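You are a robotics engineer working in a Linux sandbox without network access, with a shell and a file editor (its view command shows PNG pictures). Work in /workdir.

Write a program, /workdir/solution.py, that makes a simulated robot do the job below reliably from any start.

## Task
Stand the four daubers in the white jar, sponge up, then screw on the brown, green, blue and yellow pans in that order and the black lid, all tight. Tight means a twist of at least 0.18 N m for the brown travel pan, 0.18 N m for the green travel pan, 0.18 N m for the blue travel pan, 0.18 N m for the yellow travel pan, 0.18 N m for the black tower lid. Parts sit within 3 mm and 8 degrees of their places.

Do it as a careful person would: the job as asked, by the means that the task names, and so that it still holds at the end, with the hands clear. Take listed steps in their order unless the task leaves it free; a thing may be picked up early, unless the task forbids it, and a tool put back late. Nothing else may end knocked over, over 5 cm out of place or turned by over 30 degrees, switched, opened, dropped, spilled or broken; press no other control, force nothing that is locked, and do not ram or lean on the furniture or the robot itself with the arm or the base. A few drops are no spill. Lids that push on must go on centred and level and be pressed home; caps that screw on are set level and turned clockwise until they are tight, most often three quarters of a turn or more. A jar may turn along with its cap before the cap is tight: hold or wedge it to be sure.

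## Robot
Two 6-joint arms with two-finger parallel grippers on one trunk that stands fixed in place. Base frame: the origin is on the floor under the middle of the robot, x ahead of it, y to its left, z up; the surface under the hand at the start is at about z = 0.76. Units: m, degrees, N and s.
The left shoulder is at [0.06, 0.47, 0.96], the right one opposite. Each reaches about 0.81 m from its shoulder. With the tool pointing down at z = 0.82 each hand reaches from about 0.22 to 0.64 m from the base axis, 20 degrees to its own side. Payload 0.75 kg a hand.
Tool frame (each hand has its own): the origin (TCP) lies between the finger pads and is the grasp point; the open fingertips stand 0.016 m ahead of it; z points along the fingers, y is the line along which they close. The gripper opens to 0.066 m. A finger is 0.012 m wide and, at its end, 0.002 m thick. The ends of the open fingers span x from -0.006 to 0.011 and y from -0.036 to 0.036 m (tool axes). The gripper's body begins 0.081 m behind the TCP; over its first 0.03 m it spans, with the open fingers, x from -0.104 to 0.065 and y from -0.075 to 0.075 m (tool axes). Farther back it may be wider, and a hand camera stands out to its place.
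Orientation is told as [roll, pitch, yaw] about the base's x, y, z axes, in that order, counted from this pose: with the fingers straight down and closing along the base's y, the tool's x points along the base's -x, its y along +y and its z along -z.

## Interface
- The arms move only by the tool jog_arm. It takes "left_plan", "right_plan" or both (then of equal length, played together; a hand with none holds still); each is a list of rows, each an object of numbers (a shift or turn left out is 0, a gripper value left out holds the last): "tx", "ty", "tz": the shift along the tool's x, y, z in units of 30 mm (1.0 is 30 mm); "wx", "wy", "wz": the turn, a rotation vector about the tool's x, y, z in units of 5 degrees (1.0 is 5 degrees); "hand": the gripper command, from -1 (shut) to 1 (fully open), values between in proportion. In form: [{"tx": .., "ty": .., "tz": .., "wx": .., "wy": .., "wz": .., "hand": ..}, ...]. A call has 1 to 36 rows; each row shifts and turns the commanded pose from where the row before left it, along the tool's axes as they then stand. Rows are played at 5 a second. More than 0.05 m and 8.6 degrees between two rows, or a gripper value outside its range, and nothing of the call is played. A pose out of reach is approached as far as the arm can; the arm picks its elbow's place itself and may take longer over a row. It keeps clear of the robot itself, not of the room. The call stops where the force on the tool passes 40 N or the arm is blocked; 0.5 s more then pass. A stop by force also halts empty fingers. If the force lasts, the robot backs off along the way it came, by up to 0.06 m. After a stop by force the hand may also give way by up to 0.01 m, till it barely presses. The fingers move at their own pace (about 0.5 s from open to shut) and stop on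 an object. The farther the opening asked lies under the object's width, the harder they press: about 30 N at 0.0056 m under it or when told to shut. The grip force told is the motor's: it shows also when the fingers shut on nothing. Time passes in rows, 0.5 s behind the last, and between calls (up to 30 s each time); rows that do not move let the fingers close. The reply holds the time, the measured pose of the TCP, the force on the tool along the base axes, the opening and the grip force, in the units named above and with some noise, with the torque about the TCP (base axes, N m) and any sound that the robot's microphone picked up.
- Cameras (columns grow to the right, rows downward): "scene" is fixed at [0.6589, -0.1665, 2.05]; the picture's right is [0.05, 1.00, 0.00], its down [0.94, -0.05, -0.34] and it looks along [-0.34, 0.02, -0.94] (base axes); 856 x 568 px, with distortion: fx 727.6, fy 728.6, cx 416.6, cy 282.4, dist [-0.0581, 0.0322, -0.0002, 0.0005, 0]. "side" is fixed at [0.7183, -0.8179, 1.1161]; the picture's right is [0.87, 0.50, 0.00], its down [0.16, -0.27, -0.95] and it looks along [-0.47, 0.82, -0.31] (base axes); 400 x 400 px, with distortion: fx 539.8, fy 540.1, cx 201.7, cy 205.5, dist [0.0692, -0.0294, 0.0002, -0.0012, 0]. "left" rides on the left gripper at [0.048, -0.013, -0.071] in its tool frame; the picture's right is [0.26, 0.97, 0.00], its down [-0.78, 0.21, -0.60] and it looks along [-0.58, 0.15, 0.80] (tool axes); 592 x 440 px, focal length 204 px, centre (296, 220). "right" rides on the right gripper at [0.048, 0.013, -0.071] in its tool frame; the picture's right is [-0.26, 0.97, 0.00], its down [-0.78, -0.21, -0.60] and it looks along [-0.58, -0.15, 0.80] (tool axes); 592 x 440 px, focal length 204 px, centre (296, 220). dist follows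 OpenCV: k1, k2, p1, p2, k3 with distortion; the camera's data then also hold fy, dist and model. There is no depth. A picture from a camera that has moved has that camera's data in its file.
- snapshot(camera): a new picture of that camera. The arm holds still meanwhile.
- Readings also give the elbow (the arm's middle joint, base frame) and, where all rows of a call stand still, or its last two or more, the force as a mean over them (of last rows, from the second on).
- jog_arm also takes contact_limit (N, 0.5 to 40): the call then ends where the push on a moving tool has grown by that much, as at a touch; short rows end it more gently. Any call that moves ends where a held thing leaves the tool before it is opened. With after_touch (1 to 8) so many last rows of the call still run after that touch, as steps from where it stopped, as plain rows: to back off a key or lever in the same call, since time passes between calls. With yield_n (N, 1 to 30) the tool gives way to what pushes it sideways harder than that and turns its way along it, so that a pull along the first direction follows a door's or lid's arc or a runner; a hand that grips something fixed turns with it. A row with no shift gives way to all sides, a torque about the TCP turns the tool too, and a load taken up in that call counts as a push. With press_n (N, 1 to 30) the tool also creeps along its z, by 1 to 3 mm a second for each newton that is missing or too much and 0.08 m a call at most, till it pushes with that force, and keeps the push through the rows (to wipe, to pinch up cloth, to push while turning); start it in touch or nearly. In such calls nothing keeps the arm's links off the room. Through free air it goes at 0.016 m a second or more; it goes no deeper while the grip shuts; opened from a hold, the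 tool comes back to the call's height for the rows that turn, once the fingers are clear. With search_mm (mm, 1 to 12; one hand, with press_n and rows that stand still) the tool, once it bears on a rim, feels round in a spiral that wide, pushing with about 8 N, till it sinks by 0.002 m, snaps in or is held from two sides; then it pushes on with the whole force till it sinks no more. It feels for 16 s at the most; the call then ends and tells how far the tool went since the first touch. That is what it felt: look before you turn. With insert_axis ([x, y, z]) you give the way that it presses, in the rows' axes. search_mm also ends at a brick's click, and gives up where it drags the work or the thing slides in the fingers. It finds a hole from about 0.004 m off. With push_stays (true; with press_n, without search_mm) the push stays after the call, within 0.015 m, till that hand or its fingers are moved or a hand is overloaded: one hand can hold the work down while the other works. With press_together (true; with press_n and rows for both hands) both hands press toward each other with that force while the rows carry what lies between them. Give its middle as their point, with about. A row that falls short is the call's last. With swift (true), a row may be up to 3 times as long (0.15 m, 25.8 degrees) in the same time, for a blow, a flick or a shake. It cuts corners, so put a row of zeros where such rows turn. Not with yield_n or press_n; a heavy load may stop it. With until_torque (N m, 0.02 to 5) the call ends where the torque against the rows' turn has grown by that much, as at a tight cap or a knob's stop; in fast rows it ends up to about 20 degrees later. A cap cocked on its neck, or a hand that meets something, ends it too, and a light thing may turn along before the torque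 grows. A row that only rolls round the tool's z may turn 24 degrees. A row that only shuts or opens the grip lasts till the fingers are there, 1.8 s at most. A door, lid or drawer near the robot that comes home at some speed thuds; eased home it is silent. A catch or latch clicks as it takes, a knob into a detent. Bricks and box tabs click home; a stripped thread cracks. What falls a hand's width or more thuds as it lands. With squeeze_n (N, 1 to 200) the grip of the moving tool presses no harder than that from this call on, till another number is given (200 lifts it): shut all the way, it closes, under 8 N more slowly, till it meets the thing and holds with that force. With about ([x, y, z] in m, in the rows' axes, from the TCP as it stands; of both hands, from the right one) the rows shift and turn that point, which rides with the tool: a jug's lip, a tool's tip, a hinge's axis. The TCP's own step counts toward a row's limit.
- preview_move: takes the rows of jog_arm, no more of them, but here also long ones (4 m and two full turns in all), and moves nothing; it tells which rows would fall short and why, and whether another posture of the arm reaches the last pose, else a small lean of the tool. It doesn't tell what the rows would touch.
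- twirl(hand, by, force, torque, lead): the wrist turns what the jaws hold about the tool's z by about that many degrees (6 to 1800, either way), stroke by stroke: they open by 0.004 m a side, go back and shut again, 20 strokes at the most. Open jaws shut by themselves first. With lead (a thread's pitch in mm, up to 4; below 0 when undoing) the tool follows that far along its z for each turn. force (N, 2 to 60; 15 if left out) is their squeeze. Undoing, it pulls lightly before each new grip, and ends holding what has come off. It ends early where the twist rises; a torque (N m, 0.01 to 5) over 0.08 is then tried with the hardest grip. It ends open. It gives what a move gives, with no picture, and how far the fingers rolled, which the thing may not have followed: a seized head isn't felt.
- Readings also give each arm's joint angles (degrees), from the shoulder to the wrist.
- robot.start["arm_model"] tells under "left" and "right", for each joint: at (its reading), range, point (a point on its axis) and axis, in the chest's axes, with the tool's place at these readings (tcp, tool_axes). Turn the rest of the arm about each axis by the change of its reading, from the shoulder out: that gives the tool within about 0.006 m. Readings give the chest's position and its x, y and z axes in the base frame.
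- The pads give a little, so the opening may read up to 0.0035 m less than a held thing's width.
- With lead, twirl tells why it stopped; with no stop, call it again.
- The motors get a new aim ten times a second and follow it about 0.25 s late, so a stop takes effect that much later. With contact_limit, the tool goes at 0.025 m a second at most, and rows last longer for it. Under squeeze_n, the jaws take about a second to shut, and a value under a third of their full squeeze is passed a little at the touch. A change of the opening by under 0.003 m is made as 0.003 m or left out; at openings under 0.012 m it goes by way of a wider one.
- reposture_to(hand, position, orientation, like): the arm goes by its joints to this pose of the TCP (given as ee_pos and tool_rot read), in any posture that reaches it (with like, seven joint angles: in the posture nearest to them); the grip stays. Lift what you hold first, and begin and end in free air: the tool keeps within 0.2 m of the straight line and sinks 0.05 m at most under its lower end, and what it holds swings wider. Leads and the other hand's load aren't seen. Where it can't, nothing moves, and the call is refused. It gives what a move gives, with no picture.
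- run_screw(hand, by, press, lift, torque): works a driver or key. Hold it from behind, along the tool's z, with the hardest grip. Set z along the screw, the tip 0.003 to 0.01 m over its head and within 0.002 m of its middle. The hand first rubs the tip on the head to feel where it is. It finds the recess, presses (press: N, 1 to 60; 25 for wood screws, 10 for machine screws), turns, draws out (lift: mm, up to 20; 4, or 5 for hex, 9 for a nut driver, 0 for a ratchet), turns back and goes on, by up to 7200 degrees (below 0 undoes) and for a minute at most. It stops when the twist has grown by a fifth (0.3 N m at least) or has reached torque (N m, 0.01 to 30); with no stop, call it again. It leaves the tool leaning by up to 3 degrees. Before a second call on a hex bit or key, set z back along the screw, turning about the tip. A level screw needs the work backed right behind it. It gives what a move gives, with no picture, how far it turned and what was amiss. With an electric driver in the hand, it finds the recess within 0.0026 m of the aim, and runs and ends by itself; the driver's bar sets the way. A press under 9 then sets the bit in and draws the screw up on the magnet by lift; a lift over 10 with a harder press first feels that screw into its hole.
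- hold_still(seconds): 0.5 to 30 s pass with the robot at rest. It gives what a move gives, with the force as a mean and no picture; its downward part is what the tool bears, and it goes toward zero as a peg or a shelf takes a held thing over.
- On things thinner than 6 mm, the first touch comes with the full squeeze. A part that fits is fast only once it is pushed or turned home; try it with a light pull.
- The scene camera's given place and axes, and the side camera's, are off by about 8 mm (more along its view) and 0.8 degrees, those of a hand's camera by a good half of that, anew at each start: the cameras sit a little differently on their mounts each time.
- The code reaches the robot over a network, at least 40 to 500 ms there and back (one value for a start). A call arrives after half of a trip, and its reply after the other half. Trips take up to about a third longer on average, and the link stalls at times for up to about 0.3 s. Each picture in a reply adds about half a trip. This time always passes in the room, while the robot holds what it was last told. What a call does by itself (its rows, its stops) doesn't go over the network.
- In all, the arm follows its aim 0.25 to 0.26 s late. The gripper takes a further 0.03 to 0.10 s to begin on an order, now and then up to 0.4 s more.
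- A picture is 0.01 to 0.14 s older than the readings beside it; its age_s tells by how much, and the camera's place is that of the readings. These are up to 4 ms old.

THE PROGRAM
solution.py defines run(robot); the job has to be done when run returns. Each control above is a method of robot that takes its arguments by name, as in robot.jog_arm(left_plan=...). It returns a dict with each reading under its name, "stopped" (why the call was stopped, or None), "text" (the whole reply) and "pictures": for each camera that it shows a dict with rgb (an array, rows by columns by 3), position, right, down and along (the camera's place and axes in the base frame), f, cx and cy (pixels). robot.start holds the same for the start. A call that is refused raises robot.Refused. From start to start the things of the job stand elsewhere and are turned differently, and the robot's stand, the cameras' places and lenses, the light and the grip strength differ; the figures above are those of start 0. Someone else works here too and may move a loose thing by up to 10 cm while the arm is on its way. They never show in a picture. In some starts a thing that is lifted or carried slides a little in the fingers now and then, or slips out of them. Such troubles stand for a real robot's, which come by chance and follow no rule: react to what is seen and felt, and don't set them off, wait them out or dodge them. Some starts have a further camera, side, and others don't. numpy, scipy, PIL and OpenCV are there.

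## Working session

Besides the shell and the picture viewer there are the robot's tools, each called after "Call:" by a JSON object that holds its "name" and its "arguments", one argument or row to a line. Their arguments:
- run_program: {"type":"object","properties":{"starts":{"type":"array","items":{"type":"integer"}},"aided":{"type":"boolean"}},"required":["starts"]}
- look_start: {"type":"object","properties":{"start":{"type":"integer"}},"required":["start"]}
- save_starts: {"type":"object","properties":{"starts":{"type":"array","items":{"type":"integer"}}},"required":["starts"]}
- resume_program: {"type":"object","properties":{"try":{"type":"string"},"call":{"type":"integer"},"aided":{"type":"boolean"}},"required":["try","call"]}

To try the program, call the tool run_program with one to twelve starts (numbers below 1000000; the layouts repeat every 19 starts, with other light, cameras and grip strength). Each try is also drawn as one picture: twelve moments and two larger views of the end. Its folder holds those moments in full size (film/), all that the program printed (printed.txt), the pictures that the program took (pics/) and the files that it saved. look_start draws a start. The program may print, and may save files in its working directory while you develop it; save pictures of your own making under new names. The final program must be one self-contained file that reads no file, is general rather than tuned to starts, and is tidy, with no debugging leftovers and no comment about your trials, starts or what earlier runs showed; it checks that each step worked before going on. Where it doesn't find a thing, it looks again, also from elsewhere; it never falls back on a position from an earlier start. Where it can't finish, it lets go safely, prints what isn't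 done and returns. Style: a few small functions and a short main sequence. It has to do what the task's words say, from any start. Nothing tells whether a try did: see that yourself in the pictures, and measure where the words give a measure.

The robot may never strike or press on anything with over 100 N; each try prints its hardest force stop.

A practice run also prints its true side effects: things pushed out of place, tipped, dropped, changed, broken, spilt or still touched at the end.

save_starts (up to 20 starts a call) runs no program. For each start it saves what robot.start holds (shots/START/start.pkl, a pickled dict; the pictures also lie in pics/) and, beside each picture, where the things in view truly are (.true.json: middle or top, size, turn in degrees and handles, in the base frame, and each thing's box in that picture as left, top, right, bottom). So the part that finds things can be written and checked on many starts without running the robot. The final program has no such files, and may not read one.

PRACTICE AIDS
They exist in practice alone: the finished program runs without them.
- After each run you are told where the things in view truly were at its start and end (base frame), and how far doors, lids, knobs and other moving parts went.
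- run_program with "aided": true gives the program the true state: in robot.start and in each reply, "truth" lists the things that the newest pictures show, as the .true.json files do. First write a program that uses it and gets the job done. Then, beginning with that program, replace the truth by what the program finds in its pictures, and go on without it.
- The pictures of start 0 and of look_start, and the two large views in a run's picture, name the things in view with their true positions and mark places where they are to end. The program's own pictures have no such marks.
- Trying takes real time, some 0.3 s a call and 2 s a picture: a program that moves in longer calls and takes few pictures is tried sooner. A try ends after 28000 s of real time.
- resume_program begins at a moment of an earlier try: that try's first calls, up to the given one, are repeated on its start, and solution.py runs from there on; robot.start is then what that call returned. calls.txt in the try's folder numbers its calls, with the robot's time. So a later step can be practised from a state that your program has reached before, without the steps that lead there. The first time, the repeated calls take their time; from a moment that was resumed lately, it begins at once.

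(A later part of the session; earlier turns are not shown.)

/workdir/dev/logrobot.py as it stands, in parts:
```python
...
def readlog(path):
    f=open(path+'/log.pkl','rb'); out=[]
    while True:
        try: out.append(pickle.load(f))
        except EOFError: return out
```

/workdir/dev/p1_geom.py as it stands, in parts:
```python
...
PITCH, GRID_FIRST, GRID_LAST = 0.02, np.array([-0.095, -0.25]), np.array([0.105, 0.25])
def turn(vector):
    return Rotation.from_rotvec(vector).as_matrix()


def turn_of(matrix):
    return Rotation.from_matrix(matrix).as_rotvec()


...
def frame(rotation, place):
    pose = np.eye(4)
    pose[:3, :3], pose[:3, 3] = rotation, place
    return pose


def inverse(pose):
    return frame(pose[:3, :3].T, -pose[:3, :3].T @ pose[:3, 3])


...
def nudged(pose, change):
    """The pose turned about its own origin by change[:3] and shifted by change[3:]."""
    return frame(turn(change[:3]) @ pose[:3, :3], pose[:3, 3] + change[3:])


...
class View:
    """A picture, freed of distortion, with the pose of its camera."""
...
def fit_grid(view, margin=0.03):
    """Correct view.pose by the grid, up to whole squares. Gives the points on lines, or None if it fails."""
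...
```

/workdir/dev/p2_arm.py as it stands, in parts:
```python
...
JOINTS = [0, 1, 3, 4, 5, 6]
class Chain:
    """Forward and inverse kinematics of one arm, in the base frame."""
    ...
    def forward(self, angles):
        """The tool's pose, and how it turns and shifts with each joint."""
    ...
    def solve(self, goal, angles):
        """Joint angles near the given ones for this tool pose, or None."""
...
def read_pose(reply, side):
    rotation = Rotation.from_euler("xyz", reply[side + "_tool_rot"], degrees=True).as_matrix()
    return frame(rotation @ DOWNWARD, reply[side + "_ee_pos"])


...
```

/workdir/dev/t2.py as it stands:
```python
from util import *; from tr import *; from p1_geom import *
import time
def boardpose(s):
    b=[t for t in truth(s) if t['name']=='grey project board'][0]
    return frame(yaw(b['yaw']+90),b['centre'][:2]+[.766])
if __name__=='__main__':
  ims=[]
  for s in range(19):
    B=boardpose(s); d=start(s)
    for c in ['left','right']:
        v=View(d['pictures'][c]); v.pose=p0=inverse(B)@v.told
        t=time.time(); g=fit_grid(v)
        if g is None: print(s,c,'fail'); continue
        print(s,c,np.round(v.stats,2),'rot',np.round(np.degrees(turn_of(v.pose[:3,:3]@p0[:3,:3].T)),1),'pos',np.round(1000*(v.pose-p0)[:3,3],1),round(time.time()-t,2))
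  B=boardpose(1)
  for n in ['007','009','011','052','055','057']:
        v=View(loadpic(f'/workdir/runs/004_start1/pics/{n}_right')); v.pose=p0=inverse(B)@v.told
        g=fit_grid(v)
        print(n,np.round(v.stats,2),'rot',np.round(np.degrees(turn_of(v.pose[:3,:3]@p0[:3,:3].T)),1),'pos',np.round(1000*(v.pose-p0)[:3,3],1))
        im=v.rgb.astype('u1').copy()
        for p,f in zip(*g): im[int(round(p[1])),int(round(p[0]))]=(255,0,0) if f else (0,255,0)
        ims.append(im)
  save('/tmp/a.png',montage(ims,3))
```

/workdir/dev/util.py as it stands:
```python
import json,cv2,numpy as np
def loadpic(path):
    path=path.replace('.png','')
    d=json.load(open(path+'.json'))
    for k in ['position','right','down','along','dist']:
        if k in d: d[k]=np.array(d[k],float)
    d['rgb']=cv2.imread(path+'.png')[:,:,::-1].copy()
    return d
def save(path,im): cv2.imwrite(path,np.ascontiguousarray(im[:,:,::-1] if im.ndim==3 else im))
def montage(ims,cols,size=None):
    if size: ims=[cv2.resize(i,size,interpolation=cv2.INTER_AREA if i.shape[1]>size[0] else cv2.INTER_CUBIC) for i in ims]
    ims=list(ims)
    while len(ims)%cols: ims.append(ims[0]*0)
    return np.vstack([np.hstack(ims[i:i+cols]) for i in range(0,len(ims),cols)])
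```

Call:
{"name": "run_program", "arguments": {
  "starts": [0,2,3,5,8,12,14,15],
  "aided": true
}}

```text
start 0: the program ran to its end; ended at 119 s after 65 calls; force stops 0; side effects: none; picture: runs/005_start0/film.png
truly, at the start (base frame, m): white dauber jar middle [0.312, -0.082, 0.783], turned -116.0 degrees; dauber middle [0.27, -0.209, 0.78], turned -97.0 degrees; dauber middle [0.473, 0.045, 0.774], turned -143.0 degrees; dauber middle [0.367, -0.216, 0.78], turned -169.0 degrees; dauber middle [0.307, 0.074, 0.78], turned -167.0 degrees; brown travel pan middle [0.419, -0.317, 0.775], turned -124.0 degrees; green travel pan middle [0.435, -0.154, 0.775], turned -65.0 degrees; blue travel pan middle [0.267, -0.309, 0.775], turned -112.0 degrees; yellow travel pan middle [0.273, 0.015, 0.775], turned 79.0 degrees; black tower lid middle [0.337, -0.422, 0.773], turned -137.0 degrees; grey project board middle [0.353, -0.159, 0.763], turned -89.0 degrees; fine red paintbrush middle [0.574, -0.141, 0.768], turned -33.0 degrees
truly, at the end (base frame, m): white dauber jar middle [0.312, -0.082, 0.783], turned -116.0 degrees; dauber middle [0.27, -0.209, 0.78], turned -97.0 degrees; dauber middle [0.473, 0.045, 0.774], turned -143.0 degrees; dauber middle [0.367, -0.216, 0.78], turned -169.0 degrees; dauber middle [0.307, 0.074, 0.78], turned -167.0 degrees; brown travel pan middle [0.419, -0.317, 0.775], turned -124.0 degrees; green travel pan middle [0.435, -0.154, 0.775], turned -65.0 degrees; blue travel pan middle [0.267, -0.309, 0.775], turned -112.0 degrees; yellow travel pan middle [0.273, 0.015, 0.775], turned 79.0 degrees; black tower lid middle [0.337, -0.422, 0.773], turned -137.0 degrees; grey project board middle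 [0.353, -0.159, 0.763], turned -89.0 degrees; blue card offcut middle [0.565, 0.37, 0.76], turned 14.0 degrees

start 2: the program ran to its end; ended at 88 s after 65 calls; force stops 0; side effects: none; picture: runs/005_start2/film.png
truly, at the start (base frame, m): white dauber jar middle [0.299, 0.03, 0.783], turned 17.0 degrees; dauber middle [0.363, -0.167, 0.78], turned 167.0 degrees; dauber middle [0.376, 0.149, 0.78], turned 80.0 degrees; dauber middle [0.478, -0.072, 0.774], turned 89.0 degrees; dauber middle [0.368, -0.041, 0.78], turned -136.0 degrees; brown travel pan middle [0.441, -0.132, 0.775], turned 122.0 degrees; green travel pan middle [0.311, 0.182, 0.775], turned -24.0 degrees; blue travel pan middle [0.286, -0.152, 0.775], turned 123.0 degrees; yellow travel pan middle [0.475, 0.179, 0.773], turned 81.0 degrees; black tower lid middle [0.269, -0.235, 0.773], turned -85.0 degrees; grey project board middle [0.348, 0.007, 0.763], turned -90.0 degrees; blue card offcut middle [0.565, 0.47, 0.76], turned 14.0 degrees; empty cellophane sleeve middle [0.642, 0.299, 0.76], its own corners [[0.569, 0.324, 0.76], [0.589, 0.242, 0.761], [0.715, 0.274, 0.762], [0.695, 0.356, 0.762]], 100% lying open; fine red paintbrush middle [0.574, -0.041, 0.768], turned -33.0 degrees; ochre pastel lid middle [0.751, 0.227, 0.772], turned -4.0 degrees; ochre pastel pan middle [0.751, 0.227, 0.767], turned -4.0 degrees
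truly, at the end (base frame, m): white dauber jar middle [0.299, 0.03, 0.783], turned 17.0 degrees; dauber middle [0.363, -0.167, 0.78], turned 167.0 degrees; dauber middle [0.376, 0.149, 0.78], turned 80.0 degrees; dauber middle [0.478, -0.072, 0.774], turned 89.0 degrees; dauber middle [0.368, -0.041, 0.78], turned -136.0 degrees; brown travel pan middle [0.441, -0.132, 0.775], turned 122.0 degrees; green travel pan middle [0.311, 0.182, 0.775], turned -24.0 degrees; blue travel pan middle [0.286, -0.152, 0.775], turned 123.0 degrees; yellow travel pan middle [0.475, 0.179, 0.773], turned 81.0 degrees; black tower lid middle [0.269, -0.235, 0.773], turned -85.0 degrees; blue card offcut middle [0.565, 0.47, 0.76], turned 14.0 degrees; navy card middle [0.59, -0.47, 0.76], turned -4.0 degrees

start 3: the program ran to its end; ended at 114 s after 65 calls; force stops 0; side effects: none; picture: runs/005_start3/film.png
truly, at the start (base frame, m): white dauber jar middle [0.347, -0.073, 0.783], turned -15.0 degrees; dauber middle [0.261, -0.1, 0.767], turned 91.0 degrees; dauber middle [0.424, -0.096, 0.78], turned -28.0 degrees; dauber middle [0.526, -0.156, 0.774], turned -180.0 degrees; dauber middle [0.48, 0.039, 0.78], turned 126.0 degrees; brown travel pan middle [0.514, -0.238, 0.774], turned 92.0 degrees; green travel pan middle [0.32, 0.146, 0.775], turned -118.0 degrees; blue travel pan middle [0.395, -0.18, 0.775], turned 89.0 degrees; yellow travel pan middle [0.498, 0.113, 0.775], turned 0.0 degrees; black tower lid middle [0.438, -0.273, 0.773], turned 71.0 degrees; grey project board middle [0.395, -0.033, 0.763], turned -90.0 degrees; fine red paintbrush middle [0.624, -0.091, 0.768], turned -33.0 degrees
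truly, at the end (base frame, m): white dauber jar middle [0.347, -0.073, 0.783], turned -15.0 degrees; dauber middle [0.261, -0.1, 0.767], turned 91.0 degrees; dauber middle [0.424, -0.096, 0.78], turned -28.0 degrees; dauber middle [0.526, -0.156, 0.774], turned -180.0 degrees; dauber middle [0.48, 0.039, 0.78], turned 126.0 degrees; brown travel pan middle [0.514, -0.238, 0.774], turned 92.0 degrees; green travel pan middle [0.32, 0.146, 0.775], turned -118.0 degrees; blue travel pan middle [0.395, -0.18, 0.775], turned 89.0 degrees; yellow travel pan middle [0.498, 0.113, 0.775], turned 0.0 degrees; black tower lid middle [0.438, -0.273, 0.773], turned 71.0 degrees

start 5: the program ran to its end; ended at 85 s after 65 calls; force stops 0; side effects: none; picture: runs/005_start5/film.png
truly, at the start (base frame, m): white dauber jar middle [0.314, -0.07, 0.783], turned 158.0 degrees; dauber middle [0.338, -0.216, 0.78], turned 93.0 degrees; dauber middle [0.421, 0.176, 0.78], turned 102.0 degrees; dauber middle [0.277, -0.269, 0.78], turned 160.0 degrees; dauber middle [0.51, -0.248, 0.767], turned 90.0 degrees; brown travel pan middle [0.471, -0.316, 0.775], turned -121.0 degrees; green travel pan middle [0.437, -0.043, 0.775], turned -31.0 degrees; blue travel pan middle [0.423, -0.182, 0.775], turned -112.0 degrees; yellow travel pan middle [0.301, 0.112, 0.775], turned -48.0 degrees; black tower lid middle [0.335, -0.311, 0.773], turned 113.0 degrees; grey project board middle [0.386, -0.065, 0.763], turned -92.0 degrees
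truly, at the end (base frame, m): white dauber jar middle [0.314, -0.07, 0.783], turned 158.0 degrees; dauber middle [0.338, -0.216, 0.78], turned 93.0 degrees; dauber middle [0.421, 0.176, 0.78], turned 102.0 degrees; dauber middle [0.277, -0.269, 0.78], turned 160.0 degrees; dauber middle [0.51, -0.248, 0.767], turned 90.0 degrees; brown travel pan middle [0.471, -0.316, 0.775], turned -121.0 degrees; green travel pan middle [0.437, -0.043, 0.775], turned -31.0 degrees; blue travel pan middle [0.423, -0.182, 0.775], turned -112.0 degrees; yellow travel pan middle [0.301, 0.112, 0.775], turned -48.0 degrees; black tower lid middle [0.335, -0.311, 0.773], turned 113.0 degrees

start 8: the program ran to its end; ended at 100 s after 65 calls; force stops 0; side effects: none; picture: runs/005_start8/film.png
truly, at the start (base frame, m): white dauber jar middle [0.373, 0.142, 0.783], turned 55.0 degrees; dauber middle [0.395, -0.073, 0.78], turned -96.0 degrees; dauber middle [0.47, 0.002, 0.78], turned -179.0 degrees; dauber middle [0.508, 0.011, 0.78], turned 91.0 degrees; dauber middle [0.475, -0.056, 0.78], turned -60.0 degrees; brown travel pan middle [0.506, -0.174, 0.775], turned -16.0 degrees; green travel pan middle [0.333, -0.034, 0.775], turned 120.0 degrees; blue travel pan middle [0.357, -0.143, 0.775], turned 80.0 degrees; yellow travel pan middle [0.47, 0.139, 0.775], turned -54.0 degrees; black tower lid middle [0.357, -0.242, 0.773], turned -98.0 degrees; grey project board middle [0.413, -0.02, 0.763], turned -92.0 degrees
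truly, at the end (base frame, m): white dauber jar middle [0.373, 0.142, 0.783], turned 55.0 degrees; dauber middle [0.395, -0.073, 0.78], turned -96.0 degrees; dauber middle [0.47, 0.002, 0.78], turned -179.0 degrees; dauber middle [0.508, 0.011, 0.78], turned 91.0 degrees; dauber middle [0.475, -0.056, 0.78], turned -60.0 degrees; brown travel pan middle [0.506, -0.174, 0.775], turned -16.0 degrees; green travel pan middle [0.333, -0.034, 0.775], turned 120.0 degrees; blue travel pan middle [0.357, -0.143, 0.775], turned 80.0 degrees; yellow travel pan middle [0.47, 0.139, 0.775], turned -54.0 degrees; black tower lid middle [0.357, -0.242, 0.773], turned -98.0 degrees

start 12: the program ran to its end; ended at 86 s after 65 calls; force stops 0; side effects: none; picture: runs/005_start12/film.png
truly, at the start (base frame, m): white dauber jar middle [0.471, 0.096, 0.782], turned 58.0 degrees; dauber middle [0.348, 0.094, 0.78], turned -48.0 degrees; dauber middle [0.285, -0.199, 0.78], turned 2.0 degrees; dauber middle [0.453, -0.279, 0.78], turned 166.0 degrees; dauber middle [0.326, -0.141, 0.78], turned -111.0 degrees; brown travel pan middle [0.464, -0.18, 0.775], turned 47.0 degrees; green travel pan middle [0.33, 0.168, 0.775], turned 14.0 degrees; blue travel pan middle [0.263, -0.315, 0.774], turned 127.0 degrees; yellow travel pan middle [0.288, 0.032, 0.775], turned -70.0 degrees; black tower lid middle [0.456, 0.009, 0.773], turned -180.0 degrees; grey project board middle [0.355, -0.05, 0.763], turned -90.0 degrees; fine red paintbrush middle [0.574, -0.041, 0.768], turned -33.0 degrees
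truly, at the end (base frame, m): white dauber jar middle [0.471, 0.096, 0.782], turned 58.0 degrees; dauber middle [0.348, 0.094, 0.78], turned -48.0 degrees; dauber middle [0.285, -0.199, 0.78], turned 2.0 degrees; dauber middle [0.453, -0.279, 0.78], turned 166.0 degrees; dauber middle [0.326, -0.141, 0.78], turned -111.0 degrees; brown travel pan middle [0.464, -0.18, 0.775], turned 47.0 degrees; green travel pan middle [0.33, 0.168, 0.775], turned 14.0 degrees; blue travel pan middle [0.263, -0.315, 0.774], turned 127.0 degrees; yellow travel pan middle [0.288, 0.032, 0.775], turned -70.0 degrees; black tower lid middle [0.456, 0.009, 0.773], turned -180.0 degrees; navy card middle [0.59, -0.47, 0.76], turned -4.0 degrees

start 14: the program ran to its end; ended at 86 s after 65 calls; force stops 0; side effects: none; picture: runs/005_start14/film.png
truly, at the start (base frame, m): white dauber jar middle [0.502, 0.044, 0.783], turned -80.0 degrees; dauber middle [0.533, 0.124, 0.774], turned -85.0 degrees; dauber middle [0.275, -0.082, 0.767], turned -89.0 degrees; dauber middle [0.275, 0.011, 0.767], turned -89.0 degrees; dauber middle [0.322, -0.047, 0.78], turned -41.0 degrees; brown travel pan middle [0.457, -0.292, 0.775], turned 151.0 degrees; green travel pan middle [0.467, 0.176, 0.775], turned 49.0 degrees; blue travel pan middle [0.342, -0.15, 0.775], turned 29.0 degrees; yellow travel pan middle [0.424, 0.03, 0.775], turned -164.0 degrees; black tower lid middle [0.507, -0.082, 0.773], turned -87.0 degrees; grey project board middle [0.405, -0.05, 0.763], turned -90.0 degrees; fine red paintbrush middle [0.624, -0.041, 0.768], turned -33.0 degrees
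truly, at the end (base frame, m): white dauber jar middle [0.502, 0.044, 0.783], turned -80.0 degrees; dauber middle [0.533, 0.124, 0.774], turned -85.0 degrees; dauber middle [0.275, -0.082, 0.767], turned -89.0 degrees; dauber middle [0.275, 0.011, 0.767], turned -89.0 degrees; dauber middle [0.322, -0.047, 0.78], turned -41.0 degrees; brown travel pan middle [0.457, -0.292, 0.775], turned 151.0 degrees; green travel pan middle [0.467, 0.176, 0.775], turned 49.0 degrees; blue travel pan middle [0.342, -0.15, 0.775], turned 29.0 degrees; yellow travel pan middle [0.424, 0.03, 0.775], turned -164.0 degrees; black tower lid middle [0.507, -0.082, 0.773], turned -87.0 degrees

start 15: the program ran to its end; ended at 85 s after 65 calls; force stops 0; side effects: none; picture: runs/005_start15/film.png
truly, at the start (base frame, m): white dauber jar middle [0.432, -0.101, 0.783], turned -22.0 degrees; dauber middle [0.326, -0.273, 0.78], turned 62.0 degrees; dauber middle [0.248, 0.046, 0.78], turned 150.0 degrees; dauber middle [0.301, 0.008, 0.78], turned 15.0 degrees; dauber middle [0.373, -0.098, 0.78], turned 176.0 degrees; brown travel pan middle [0.415, -0.253, 0.775], turned -166.0 degrees; green travel pan middle [0.37, -0.001, 0.775], turned -138.0 degrees; blue travel pan middle [0.267, -0.264, 0.775], turned -93.0 degrees; yellow travel pan middle [0.457, 0.121, 0.775], turned 59.0 degrees; black tower lid middle [0.414, -0.35, 0.773], turned -69.0 degrees; grey project board middle [0.357, -0.089, 0.763], turned -88.0 degrees; fine red paintbrush middle [0.574, -0.091, 0.768], turned -33.0 degrees
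truly, at the end (base frame, m): white dauber jar middle [0.432, -0.101, 0.783], turned -22.0 degrees; dauber middle [0.326, -0.273, 0.78], turned 62.0 degrees; dauber middle [0.248, 0.046, 0.78], turned 150.0 degrees; dauber middle [0.301, 0.008, 0.78], turned 15.0 degrees; dauber middle [0.373, -0.098, 0.78], turned 176.0 degrees; brown travel pan middle [0.415, -0.253, 0.775], turned -166.0 degrees; green travel pan middle [0.37, -0.001, 0.775], turned -138.0 degrees; blue travel pan middle [0.267, -0.264, 0.775], turned -93.0 degrees; yellow travel pan middle [0.457, 0.121, 0.775], turned 59.0 degrees; black tower lid middle [0.414, -0.35, 0.773], turned -69.0 degrees; blue card offcut middle [0.565, 0.42, 0.76], turned 14.0 degrees; grey project board middle [0.357, -0.089, 0.763], turned -88.0 degrees; navy card middle [0.59, -0.52, 0.76], turned -4.0 degrees
```

```bash
cd /workdir/dev; cat > t3.py <<'E'
from util import *; from tr import *; from p2_arm import *; from logrobot import readlog
import glob
np.set_printoptions(suppress=True,linewidth=200,precision=2)
import matplotlib; matplotlib.use('Agg')
E
python3 -c "import matplotlib" ; cat > t3.py <<'E'
from util import *; from tr import *; from p2_arm import *; from logrobot import readlog
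import glob
np.set_printoptions(suppress=True,linewidth=200,precision=2)
for run in sorted(glob.glob('../runs/005_*')):
    L=readlog(run); r0=L[0][2]
    for h in ['left','right']:
        ch=Chain(r0['arm_model'][h],np.array(r0['chest position']))
        D=[];E=[];prev=None;FK=[]
        for n,kw,r in L:
            if n=='jog_arm': last=r
            if n=='note' and kw['h']==h:
                q0=np.radians(last[h+'_joint angles'])[JOINTS]
                q=ch.solve(read_pose(last,h),q0); qc=ch.solve(kw['cmd'],q)
                FK.append(np.degrees(q-q0))
                if prev is not None and qc is not None: D.append(np.degrees(q-prev)); E.append(np.degrees(q-qc))
                prev=q
        D=np.array(D);E=np.array(E)
        o=''
        for j in range(6):
            a=E[D[:,j]>.25,j]; b=E[D[:,j]<-.25,j]
            o+=' | %.2f(%.2f) %.2f(%.2f)'%(np.median(a),a.std(),np.median(b),b.std())
        print(run[-3:],h[0],o,np.abs(FK).max().round(2))
E
python3 t3.py
```

```text
rt0 l  | -0.38(0.11) 0.25(0.23) | -0.27(0.27) 1.11(0.39) | -0.64(0.43) 0.23(0.38) | 0.12(0.23) 0.37(0.21) | 0.18(0.36) 0.41(0.23) | -0.56(0.09) 0.27(0.12) 0.18
rt0 r  | -0.17(0.09) 0.25(0.11) | -0.59(0.13) 0.43(0.34) | -0.47(0.22) 0.53(0.35) | 0.19(0.17) 0.40(0.23) | -0.12(0.13) 0.14(0.27) | -0.41(0.22) 0.07(0.19) 0.12
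t12 l  | -0.22(0.12) 0.35(0.26) | -0.32(0.14) 1.24(0.48) | -0.59(0.44) 0.47(0.35) | -0.14(0.36) -0.02(0.14) | -0.24(0.25) 0.01(0.23) | -0.23(0.33) 0.46(0.19) 0.15
t12 r  | -0.26(0.09) 0.16(0.18) | -0.36(0.11) 0.77(0.39) | -0.41(0.30) 0.25(0.20) | 0.22(0.28) 0.36(0.12) | -0.20(0.16) 0.07(0.20) | -0.35(0.36) 0.17(0.17) 0.15
t14 l  | -0.22(0.09) 0.27(0.21) | -0.27(0.39) 1.27(0.42) | -0.73(0.67) 0.37(0.60) | -0.04(0.11) 0.33(0.23) | -0.17(0.48) 0.12(0.31) | -0.62(0.35) 0.33(0.16) 0.15
t14 r  | -0.24(0.13) 0.30(0.18) | -0.44(0.20) 0.85(0.33) | -0.38(0.44) 0.63(0.24) | 0.22(0.17) 0.34(0.25) | -0.16(0.25) 0.05(0.20) | -0.36(0.24) 0.25(0.27) 0.14
t15 l  | -0.18(0.07) 0.34(0.21) | -0.18(0.19) 1.12(0.47) | -0.68(0.35) 0.36(0.30) | 0.15(0.25) 0.29(0.17) | -0.01(0.21) 0.35(0.24) | -0.29(0.21) 0.27(0.19) 0.15
t15 r  | -0.34(0.06) 0.34(0.16) | -0.16(0.23) 1.15(0.56) | -0.77(0.51) 0.05(0.46) | 0.11(0.18) 0.31(0.27) | 0.15(0.39) 0.41(0.26) | -0.44(0.22) 0.16(0.20) 0.14
rt2 l  | -0.08(0.15) 0.32(0.13) | -0.28(0.22) 1.07(0.51) | -0.21(0.29) 0.51(0.26) | -0.98(0.29) -0.64(0.11) | -0.16(0.20) 0.21(0.30) | -0.05(0.16) 0.59(0.21) 0.3
rt2 r  | -0.11(0.14) 0.26(0.26) | -0.59(0.24) 0.72(0.37) | -0.57(0.61) 0.61(0.29) | -0.15(0.29) 0.06(0.14) | -0.36(0.16) 0.14(0.28) | -0.28(0.26) 0.47(0.25) 0.12
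rt3 l  | -0.38(0.05) 0.03(0.18) | -0.11(0.44) 1.17(0.51) | -0.56(0.39) -0.13(0.69) | -0.19(0.18) 0.22(0.21) | 0.32(0.27) 0.36(0.39) | -0.33(0.24) 0.44(0.19) 0.16
rt3 r  | -0.35(0.10) 0.40(0.52) | 0.13(0.40) 1.39(0.55) | -0.70(0.63) -0.48(0.76) | 0.20(0.12) 0.52(0.24) | 0.41(0.46) 0.26(0.40) | -0.36(0.16) 0.34(0.57) 0.29
rt5 l  | -0.30(0.13) 0.23(0.12) | -0.30(0.30) 0.78(0.33) | -0.62(0.24) 0.35(0.37) | 0.04(0.22) 0.30(0.29) | 0.08(0.23) 0.26(0.14) | -0.27(0.34) 0.24(0.25) 0.19
rt5 r  | -0.14(0.14) 0.32(0.45) | -0.22(0.16) 1.01(0.37) | -0.49(0.20) 0.29(0.28) | -0.02(0.20) 0.44(0.21) | 0.03(0.21) 0.04(0.22) | -0.47(0.39) 0.15(0.14) 0.19
rt8 l  | -0.26(0.08) 0.36(0.15) | 0.14(0.38) 1.30(0.56) | -0.69(0.43) -0.18(0.64) | -0.37(0.14) 0.00(0.30) | 0.32(0.44) 0.34(0.24) | -0.38(0.21) 0.39(0.20) 0.22
rt8 r  | -0.24(0.12) 0.17(0.45) | -0.44(0.22) 1.22(0.34) | -0.43(0.28) 0.64(0.40) | 0.12(0.30) 0.57(0.25) | -0.08(0.32) 0.08(0.26) | -0.72(0.16) 0.08(0.55) 0.19Traceback (most recent call last):
  File "<string>", line 1, in <module>
    import matplotlib
ModuleNotFoundError: No module named 'matplotlib'
```

```bash
cd /workdir/dev; cat > t4.py <<'E'
from util import *; from tr import *; from p2_arm import *; from logrobot import readlog
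from t2 import boardpose
import glob,sys
np.set_printoptions(suppress=True,linewidth=200,precision=1)
for run in sorted(glob.glob('../runs/005_*'))[:3]:
    L=readlog(run); r0=L[0][2]; B=boardpose(int(run.split('start')[1]))
    for n,kw,r in L:
        if n=='jog_arm': last=r
        if n=='snapshot' and kw['camera']!='scene':
            h=kw['camera']; v=View(r['pictures'][h]); v.pose=p0=inverse(B)@v.told
            T=read_pose(last,h); M=inverse(T)@v.told
            g=fit_grid(v)
            if g is None: print('fail'); continue
            Tt=B@v.pose@inverse(M); E=inverse(T)@Tt
            print(run[-3:],h[0],np.array(last[h+'_joint angles'])[JOINTS].round(),'n%d %.2f'%v.stats[:2],'toolrot',np.degrees(turn_of(E[:3,:3])),'tool',E[:3,3]*1000,'base',(Tt-T)[:3,3]*1000, np.degrees(turn_of(Tt[:3,:3]@T[:3,:3].T)))
    np.set_printoptions(precision=4); print(M); np.set_printoptions(precision=1)
E
python3 t4.py | head -48
```

```text
rt0 l [ 49.  29.  87.   5.  70. -13.] n2578 0.76 toolrot [ 0.6  0.6 -0.8] tool [-3.2  0.8  5. ] base [ 1.6 -2.3 -5.3] [0.3 0.8 0.8]
rt0 l [ 46.  31.  90.   5.  66. -22.] n2351 0.68 toolrot [ 0.6  0.5 -0.9] tool [-3.   0.4  5. ] base [ 0.9 -2.3 -5.2] [0.3 0.7 0.9]
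rt0 l [ 44.  36.  67.  -6.  80. -28.] n2357 0.56 toolrot [ 0.4  0.4 -0.8] tool [-2.6 -1.4  4.8] base [-0.4 -2.4 -5.1] [0.3 0.5 0.8]
rt0 l [ 42.  42.  57.  -2.  83. -35.] n2349 0.65 toolrot [ 0.7  0.4 -0.6] tool [-2.8 -0.5  4.8] base [ 0.1 -2.7 -4.9] [0.2 0.7 0.7]
rt0 l [52. 37. 75.  3. 77. -6.] n3586 0.73 toolrot [ 0.5  0.7 -0.8] tool [-3.2  0.8  5.7] base [ 1.6 -1.7 -6.1] [0.4 0.7 0.8]
rt0 l [ 42.  27.  84.   7.  71. -14.] n1991 0.73 toolrot [ 0.5  0.4 -0.9] tool [-3.   0.2  4.7] base [ 1.5 -2.6 -4.7] [0.1 0.7 0.8]
rt0 l [ 54.  29.  79.   3.  69. -36.] n3654 0.78 toolrot [ 0.5  0.5 -0.8] tool [-2.8 -0.3  5.5] base [-0.3 -3.3 -5.2] [0.5 0.6 0.7]
rt0 l [57. 24. 91.  0. 58. 73.] n3954 0.80 toolrot [-0.4  0.6 -0.8] tool [-5.6  2.6  5.4] base [ 5.   3.5 -5.4] [0.1 0.7 0.8]
rt0 l [44. 26. 84. -4. 71. 27.] n2988 0.84 toolrot [ 0.4  0.9 -0.7] tool [-3.3  1.8  5.6] base [ 3.9  1.  -5.5] [-0.2  0.9  0.8]
rt0 l [47. 31. 76. -3. 80. -9.] n2042 0.58 toolrot [ 0.6  0.7 -0.8] tool [-2.9  0.1  5.3] base [ 1.4 -1.7 -5.6] [0.3 0.8 0.9]
rt0 r [35. 24. 96. 14. 53.  7.] n5443 0.91 toolrot [ 2.5  0.1 -1.8] tool [-5.3 -4.8  3.1] base [ 6.6 -1.9 -3.7] [-2.3 -1.2  1.6]
rt0 r [35. 27. 95. 15. 48.  5.] n5048 0.92 toolrot [ 2.3  0.1 -2.1] tool [-4.6 -3.9  3.1] base [ 5.9 -1.1 -3.3] [-2.3 -1.3  1.7]
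rt0 r [ 31.   6. 127.  -1.  51.  -3.] n3795 0.84 toolrot [ 2.7  0.3 -1.9] tool [-7.  -6.3  0.3] base [ 9.3 -1.2 -0.7] [-2.2 -1.2  2.1]
rt0 r [ 32.   2. 125.  -8.  58.   3.] n3427 0.87 toolrot [ 2.8 -0.  -1.7] tool [-8.  -6.7 -0.2] base [10.4 -1.1  0.4] [-2.3 -1.3  1.9]
rt0 r [ 51.   8. 115. -10.  56.   7.] n5073 0.91 toolrot [ 2.7 -0.2 -1.8] tool [-7.7 -6.3  1. ] base [9.9 1.8 0.1] [-1.8 -2.1  1.7]
rt0 r [ 24.  17. 105.  -6.  66.  37.] n3862 0.84 toolrot [ 2.4 -1.8 -1.4] tool [-8.4 -3.9 -0.4] base [ 7.7 -5.3  0.6] [-2.5 -1.1  1.7]
rt0 r [33. 21. 89. 13. 64. 14.] n5429 0.95 toolrot [ 2.8 -0.5 -1.4] tool [-5.4 -4.6  3.2] base [ 6.3 -2.4 -4. ] [-2.6 -1.4  1.2]
rt0 r [44. 23. 99.  4. 60. 21.] n6258 0.90 toolrot [ 2.7 -0.8 -1.6] tool [-6.7 -5.3  1.9] base [ 8.  -2.5 -2.5] [-2.2 -1.8  1.7]
rt0 r [ 22.  -1. 130.   3.  46. -79.] n3591 0.82 toolrot [ 0.2  2.  -2.2] tool [-3.5 -5.9  1.2] base [ 5.3  4.4 -0.5] [-2.1 -0.7  2. ]
rt0 r [ 27.  26.  91.  12.  65. -20.] n4190 0.90 toolrot [ 2.6  1.2 -1.3] tool [-5.2 -5.4  2.5] base [ 7.2 -0.1 -3.4] [-2.6 -1.1  1.5]
[[-0.2561 -0.7758 -0.5767  0.0482]
 [ 0.9667 -0.206  -0.1521  0.0131]
 [-0.0008 -0.5964  0.8027 -0.0713]
 [ 0.      0.      0.      1.    ]]
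t12 l [49. 40. 62.  6. 82. 45.] n5305 0.87 toolrot [-0.8 -3.7  4.1] tool [-14.5  -3.5   5.7] base [13.5 -4.1 -7.4] [ 0.1 -3.7 -4.2]
t12 l [52. 33. 75.  2. 77. 51.] n4962 0.87 toolrot [-0.4 -3.7  4.4] tool [-14.2  -3.8   4.7] base [13.7 -3.5 -6.1] [-0.  -3.4 -4.6]
t12 l [ 52.  20.  93.   4.  70. -10.] n3721 0.92 toolrot [-3.2 -1.7  4.7] tool [-1.9  9.9  5.2] base [ 9.1  3.2 -6. ] [-0.3 -3.7 -4.7]
t12 l [ 50.  20.  93.  -0.  70. -11.] n3465 0.92 toolrot [-3.2 -1.7  4.8] tool [-2.1  9.9  5.5] base [ 9.5  3.3 -5.6] [-0.1 -3.4 -4.9]
t12 l [38. 24. 89. 13. 85. 43.] n2935 0.83 toolrot [-1.  -3.7  3.9] tool [-15.9   0.6   8.3] base [ 11.3   2.8 -13.6] [-0.1 -3.5 -4.2]
t12 l [55. 40. 62. -2. 80. 36.] n5436 0.90 toolrot [-1.3 -3.5  4.3] tool [-16.   -4.9   3.8] base [13.6 -9.7 -3.9] [ 0.1 -3.6 -4.4]
t12 l [ 55.  26.  86.  -2.  69. -11.] n4727 0.90 toolrot [-3.3 -1.6  4.8] tool [-2.2  7.3  4.7] base [ 7.6  1.1 -4.6] [-0.1 -3.5 -4.9]
t12 l [ 51.  42.  56. -13.  86.  46.] n3267 0.88 toolrot [-0.6 -3.8  4.1] tool [ 4.2 -7.  -1.9] base [-5.1 -6.6 -0. ] [ 0.7 -3.  -4.7]
t12 l [ 56.  37.  64.   4.  85. -33.] n3724 0.90 toolrot [-3.8 -0.2  4. ] tool [-1.7  2.8  7.6] base [ 2.  -1.3 -7.9] [-0.6 -3.7 -4.1]
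t12 l [ 46.  45.  56.  -5.  84. -50.] n2850 0.82 toolrot [-3.9  0.8  4.1] tool [-1.4  1.2  6.6] base [ 0.9 -0.6 -6.7] [ 0.3 -3.4 -4.6]
t12 r [ 52.  20. 101.   1.  61.  24.] n5823 0.76 toolrot [2.2 1.2 2.6] tool [ 3.  -3.9 -5.8] base [-0.6 -4.7  5.9] [-2.6  0.  -2.5]
t12 r [54. 22. 99.  3. 59. 22.] n6303 0.77 toolrot [2.2 1.3 2.5] tool [ 3.7 -4.  -5.6] base [-0.9 -5.4  5.5] [-2.6  0.1 -2.4]
t12 r [41. 21. 97.  2. 70. 59.] n5330 0.90 toolrot [ 2.4 -0.6  2.9] tool [ 0.7 -0.2 -6.4] base [0.  0.3 6.4] [-2.8  0.1 -2.6]
t12 r [40. 19. 98.  3. 72. 54.] n5430 0.88 toolrot [ 2.5 -0.4  3. ] tool [ 0.8 -0.6 -6.6] base [0.1 0.1 6.7] [-2.9  0.  -2.6]
t12 r [ 47.  17. 108. -12.  58. -30.] n5311 0.84 toolrot [0.3 2.7 2.4] tool [ 7.8 -3.  -6.3] base [ 1.4 -7.1  7.6] [-2.5 -0.4 -2.7]
t12 r [ 43.  16.  97.   2.  64. -26.] n4474 0.89 toolrot [0.6 2.7 2.7] tool [ 6.8 -2.1 -5.9] base [-0.6 -7.3  5.5] [-2.7  0.5 -2.7]
t12 r [44. 42. 60.  2. 76. 61.] n5179 0.88 toolrot [ 2.2 -0.6  3. ] tool [ 0.9 -0.4 -5. ] base [-1.  -0.4  4.9] [-2.3  0.3 -3. ]
t12 r [ 49.  36.  73.  -6.  78. -48.] n5536 0.82 toolrot [-0.3  2.9  3. ] tool [ 8.8 -1.8 -6.1] base [ 3.2 -7.3  7.4] [-2.9 -0.7 -3. ]
t12 r [ 47.  13. 104.  -3.  61.  41.] n6331 0.91 toolrot [2.3 0.5 2.5] tool [ 1.2 -1.9 -5.5] base [-1.3 -2.   5.4] [-2.2  0.2 -2.7]
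t12 r [39. 23. 93. -1. 78. -7.] n5112 0.87 toolrot [1.7 2.2 3.2] tool [ 4.8 -3.1 -7.7] base [ 0.5 -4.2  8.6] [-3.3 -0.1 -2.6]
[[-0.2554 -0.7754 -0.5774  0.0488]
 [ 0.9668 -0.2054 -0.1518  0.0127]
 [-0.0009 -0.5971  0.8022 -0.0711]
 [ 0.      0.      0.      1.    ]]Exception ignored on flushing sys.stdout:
BrokenPipeError: [Errno 32] Broken pipe
```

```bash
cd /workdir/dev; cat > t5.py <<'E'
from util import *; from tr import *; from p2_arm import *; from logrobot import readlog
from t2 import boardpose
import glob,sys,pickle
np.set_printoptions(suppress=True,linewidth=200,precision=1)
data={}
for run in sorted(glob.glob('../runs/005_*')):
    L=readlog(run); r0=L[0][2]; B=boardpose(int(run.split('start')[1]))
    for n,kw,r in L:
        if n=='jog_arm': last=r
        if n=='snapshot' and kw['camera']!='scene':
            h=kw['camera']; v=View(r['pictures'][h]); v.pose=p0=inverse(B)@v.told
            ch=Chain(r0['arm_model'][h],np.array(r0['chest position']))
            T=read_pose(last,h); g=fit_grid(v)
            if g is None or v.stats[1]<.5: print('fail'); continue
            q=ch.solve(T,np.radians(last[h+'_joint angles'])[JOINTS])
            data.setdefault((run,h),[]).append((ch,B,T,q,inverse(T)@v.told,v.pose,v.told))
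pickle.dump(data,open('/tmp/d5.pkl','wb'))
E
python3 t5.py; cat > t6.py <<'E'
from p2_arm import *
import pickle
np.set_printoptions(suppress=True,linewidth=200,precision=1)
data=pickle.load(open('/tmp/d5.pkl','rb'))
for (run,h),D in data.items():
  o=''
  for model in range(4):
    def res(x,wrap=True):
        out=[]
        for ch,B,T,q,M,P,told in D:
            dq=x[12:18]*(model>=1)
            Tq=ch.forward(q+dq)[0]
            piv=frame(np.eye(3),[.38,0,.85])
            W=piv@frame(turn(x[:3]),x[3:6])@inverse(piv)
            if model==2: Tq=nudged(Tq,np.r_[x[:3],x[3:6]]); W=np.eye(4)
            if model==3: W=piv@frame(turn(x[:3]*[0,0,1]),x[3:6])@inverse(piv)
            C=inverse(B)@W@Tq@frame(turn(x[6:9]),x[9:12])@inverse(ch.forward(q)[0])@told
            e=(P-C)[:3,3]; e[:2]-=np.round(e[:2]/PITCH)*PITCH
            out.append(np.r_[np.degrees(turn_of(P[:3,:3]@C[:3,:3].T))/.15,e*1000/.5])
        return np.r_[np.ravel(out),x/np.r_[[.06]*3,[.01]*3,[.006]*3,[.003]*3,[.02]*6]]
    best=None
    for x0 in [(0,0),(.007,0),(-.007,0),(0,.007),(0,-.007)]:
        x=np.zeros(18); x[3:5]=x0
        s=least_squares(res,x,loss='soft_l1',x_scale=.01,max_nfev=15)
        if best is None or s.cost<best.cost: best=s
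        if s.cost<40: break
    s=best; r=res(s.x)[:-18].reshape(-1,6)
    o+=' | %.0f %.2f %.2f'%(s.cost,r[:,:3].std()*.15,r[:,3:].std()*.5)
    if model in(1,): keep=s.x
  x=keep
  print(run[-3:],h[0],o,np.degrees(x[:3]),x[3:6]*1e3,np.degrees(x[6:9]),x[9:12]*1e3,np.degrees(x[12:]))
E
python3 t6.py
```

```text
rt0 l  | 16 0.11 0.42 | 8 0.06 0.27 | 10 0.07 0.32 | 10 0.08 0.32 [-0.  -0.5  0.2] [1.6 0.8 0.5] [ 0.1  0.3 -0. ] [-5.2 -0.2  2.6] [-0.3  0.3  0.2  0.7  0.3  0.1]
rt0 r  | 59 0.33 0.83 | 7 0.05 0.21 | 9 0.05 0.29 | 11 0.06 0.33 [-0.2 -0.5  0.5] [-0.9  3.9  0.6] [ 0.  -0.1  0. ] [-4.4 -3.7 -0.3] [ 0.5  0.5 -0.  -2.6  0.1  0.6]
t12 l  | 81 0.24 1.41 | 17 0.05 0.27 | 15 0.05 0.22 | 93 0.11 2.21 [ 0.1 -0.3 -0.3] [-8.1 -3.3 -0. ] [-0.2 -0.1  1.1] [-14.2   3.6   4.6] [ 0.6 -0.   0.2 -2.6 -2.3 -1.8]
t12 r  | 42 0.15 0.96 | 10 0.04 0.19 | 13 0.06 0.26 | 15 0.06 0.30 [-0.6  0.   0.3] [ 3.4  3.2 -3.6] [-0.2  0.2  0.3] [ 4.8  1.7 -6.6] [ 0.1 -0.2  0.1 -1.5  1.5  3.4]
t14 l  | 43 0.21 0.89 | 13 0.07 0.32 | 12 0.07 0.30 | 18 0.13 0.34 [ 0.1 -0.3 -0.4] [ 1.4 -2.6  1. ] [-0.4 -0.3 -0.2] [ 5.   0.3 -6.5] [ 0.3  0.4  0.3 -1.7  0.6  0.8]
t14 r  | 138 0.40 2.43 | 11 0.04 0.17 | 39 0.22 0.40 | 18 0.05 0.37 [0.4 0.5 0.1] [14.2 -1.2 -0.8] [ 0.1 -0.3  0.1] [1.1 2.6 1.4] [-1.7 -0.2 -0.5  4.4 -0.5  3.5]
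t15 l  | 69 0.25 1.39 | 27 0.12 0.60 | 10 0.05 0.18 | 10 0.06 0.18 [-0.7  0.2  0.6] [ -4.6 -15.5  -4.4] [-0.3  0.2  0.4] [ 4.8 -3.7  1.1] [-0.1 -0.2 -0.7  1.6 -1.  -0.6]
t15 r  | 25 0.15 0.47 | 5 0.03 0.14 | 5 0.04 0.14 | 5 0.04 0.15 [0.  0.2 0.4] [ 1.5 -0.6 -1.4] [-0.3  0.2  0.1] [-4.9  0.6 -2.3] [-0.2 -0.1 -0.2  0.3  1.3  1.4]
rt2 l  | 37 0.24 0.52 | 13 0.11 0.29 | 10 0.10 0.17 | 14 0.13 0.28 [-0.1  0.3  0.5] [-0.3  0.4  3.4] [-0.3 -0.1 -0.8] [ 2.2 -0.3 -1.8] [-0.5 -0.   0.1  1.   0.1  0.9]
rt2 r  | 36 0.19 0.87 | 5 0.03 0.17 | 5 0.04 0.16 | 5 0.03 0.17 [ 0.  -0.  -0.3] [-2.6 -3.8  0.1] [ 0.2 -0.3 -0.1] [-0.2 -1.3 -4.6] [-0.  -0.2  0.2  1.2 -1.8 -0.9]
rt3 l  | 93 0.55 1.11 | 8 0.03 0.19 | 9 0.04 0.23 | 14 0.08 0.24 [ 0.2 -0.2 -0.1] [-2.3 -5.2  0.1] [-0.2 -0.1 -0.1] [ 2.2 -2.2  2.9] [ 0.5  0.4 -0.  -3.1  0.2  3.7]
rt3 r  | 20 0.09 0.62 | 3 0.03 0.13 | 3 0.03 0.13 | 3 0.03 0.13 [ 0.2 -0.   0.4] [ 2.8 -1.3  0.3] [ 0.3  0.4 -0. ] [-1.5 -1.1 -1.3] [-0.3 -0.   0.   0.9  1.1 -0.4]
rt5 l  | 100 0.39 1.40 | 12 0.05 0.23 | 11 0.05 0.22 | 12 0.05 0.22 [-0.1 -0.1 -0.2] [-4.2 -4.1 -1.7] [ 0.1 -0.2  0.2] [ 3.9 -7.4  2.6] [ 0.7  0.6 -0.7 -3.1 -0.2 -2.8]
rt5 r  | 17 0.09 0.44 | 9 0.09 0.21 | 4 0.03 0.11 | 7 0.05 0.19 [0.2 0.2 0.2] [ 3.2 -1.9  3.2] [ 0.2 -0.  -0.4] [-2.7 -4.7 -1.8] [ 0.1  0.   0.2  0.2  0.3 -0.4]
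rt8 l  | 14 0.08 0.40 | 6 0.04 0.22 | 7 0.04 0.24 | 7 0.04 0.23 [ 0.  -0.2  0.1] [1.9 0.1 1.8] [-0.1  0.5 -0. ] [ 4.2 -1.5  5. ] [-0.2  0.2  0.2  0.7  0.2  0.2]
rt8 r  | 64 0.34 0.86 | 8 0.03 0.17 | 9 0.06 0.14 | 10 0.05 0.20 [-0.1  0.1  0.6] [ 6.9  0.1 -0.9] [0.1 0.2 0.4] [-1.2 -3.  -4.8] [-0.7 -0.2  0.2  1.1  2.5 -2.4]
```

```bash
cd /workdir/dev; cat > t7.py <<'E'
from util import *; from logrobot import readlog
import glob
ims=[]
for run in sorted(glob.glob('../runs/005_*'))[:1]:
    L=readlog(run)
    for h in ['left','right']:
        P=[r['pictures'][h]['rgb'] for n,kw,r in L if n=='snapshot' and kw['camera']==h]
        m=np.max(P[:7],0)
        for x in [m,P[8],P[9]]: ims.append((255*(x/255.)**.5).astype('u1'))
save('/tmp/a.png',montage(ims,3))
E
python3 t7.py
```

```text
(no output)
```

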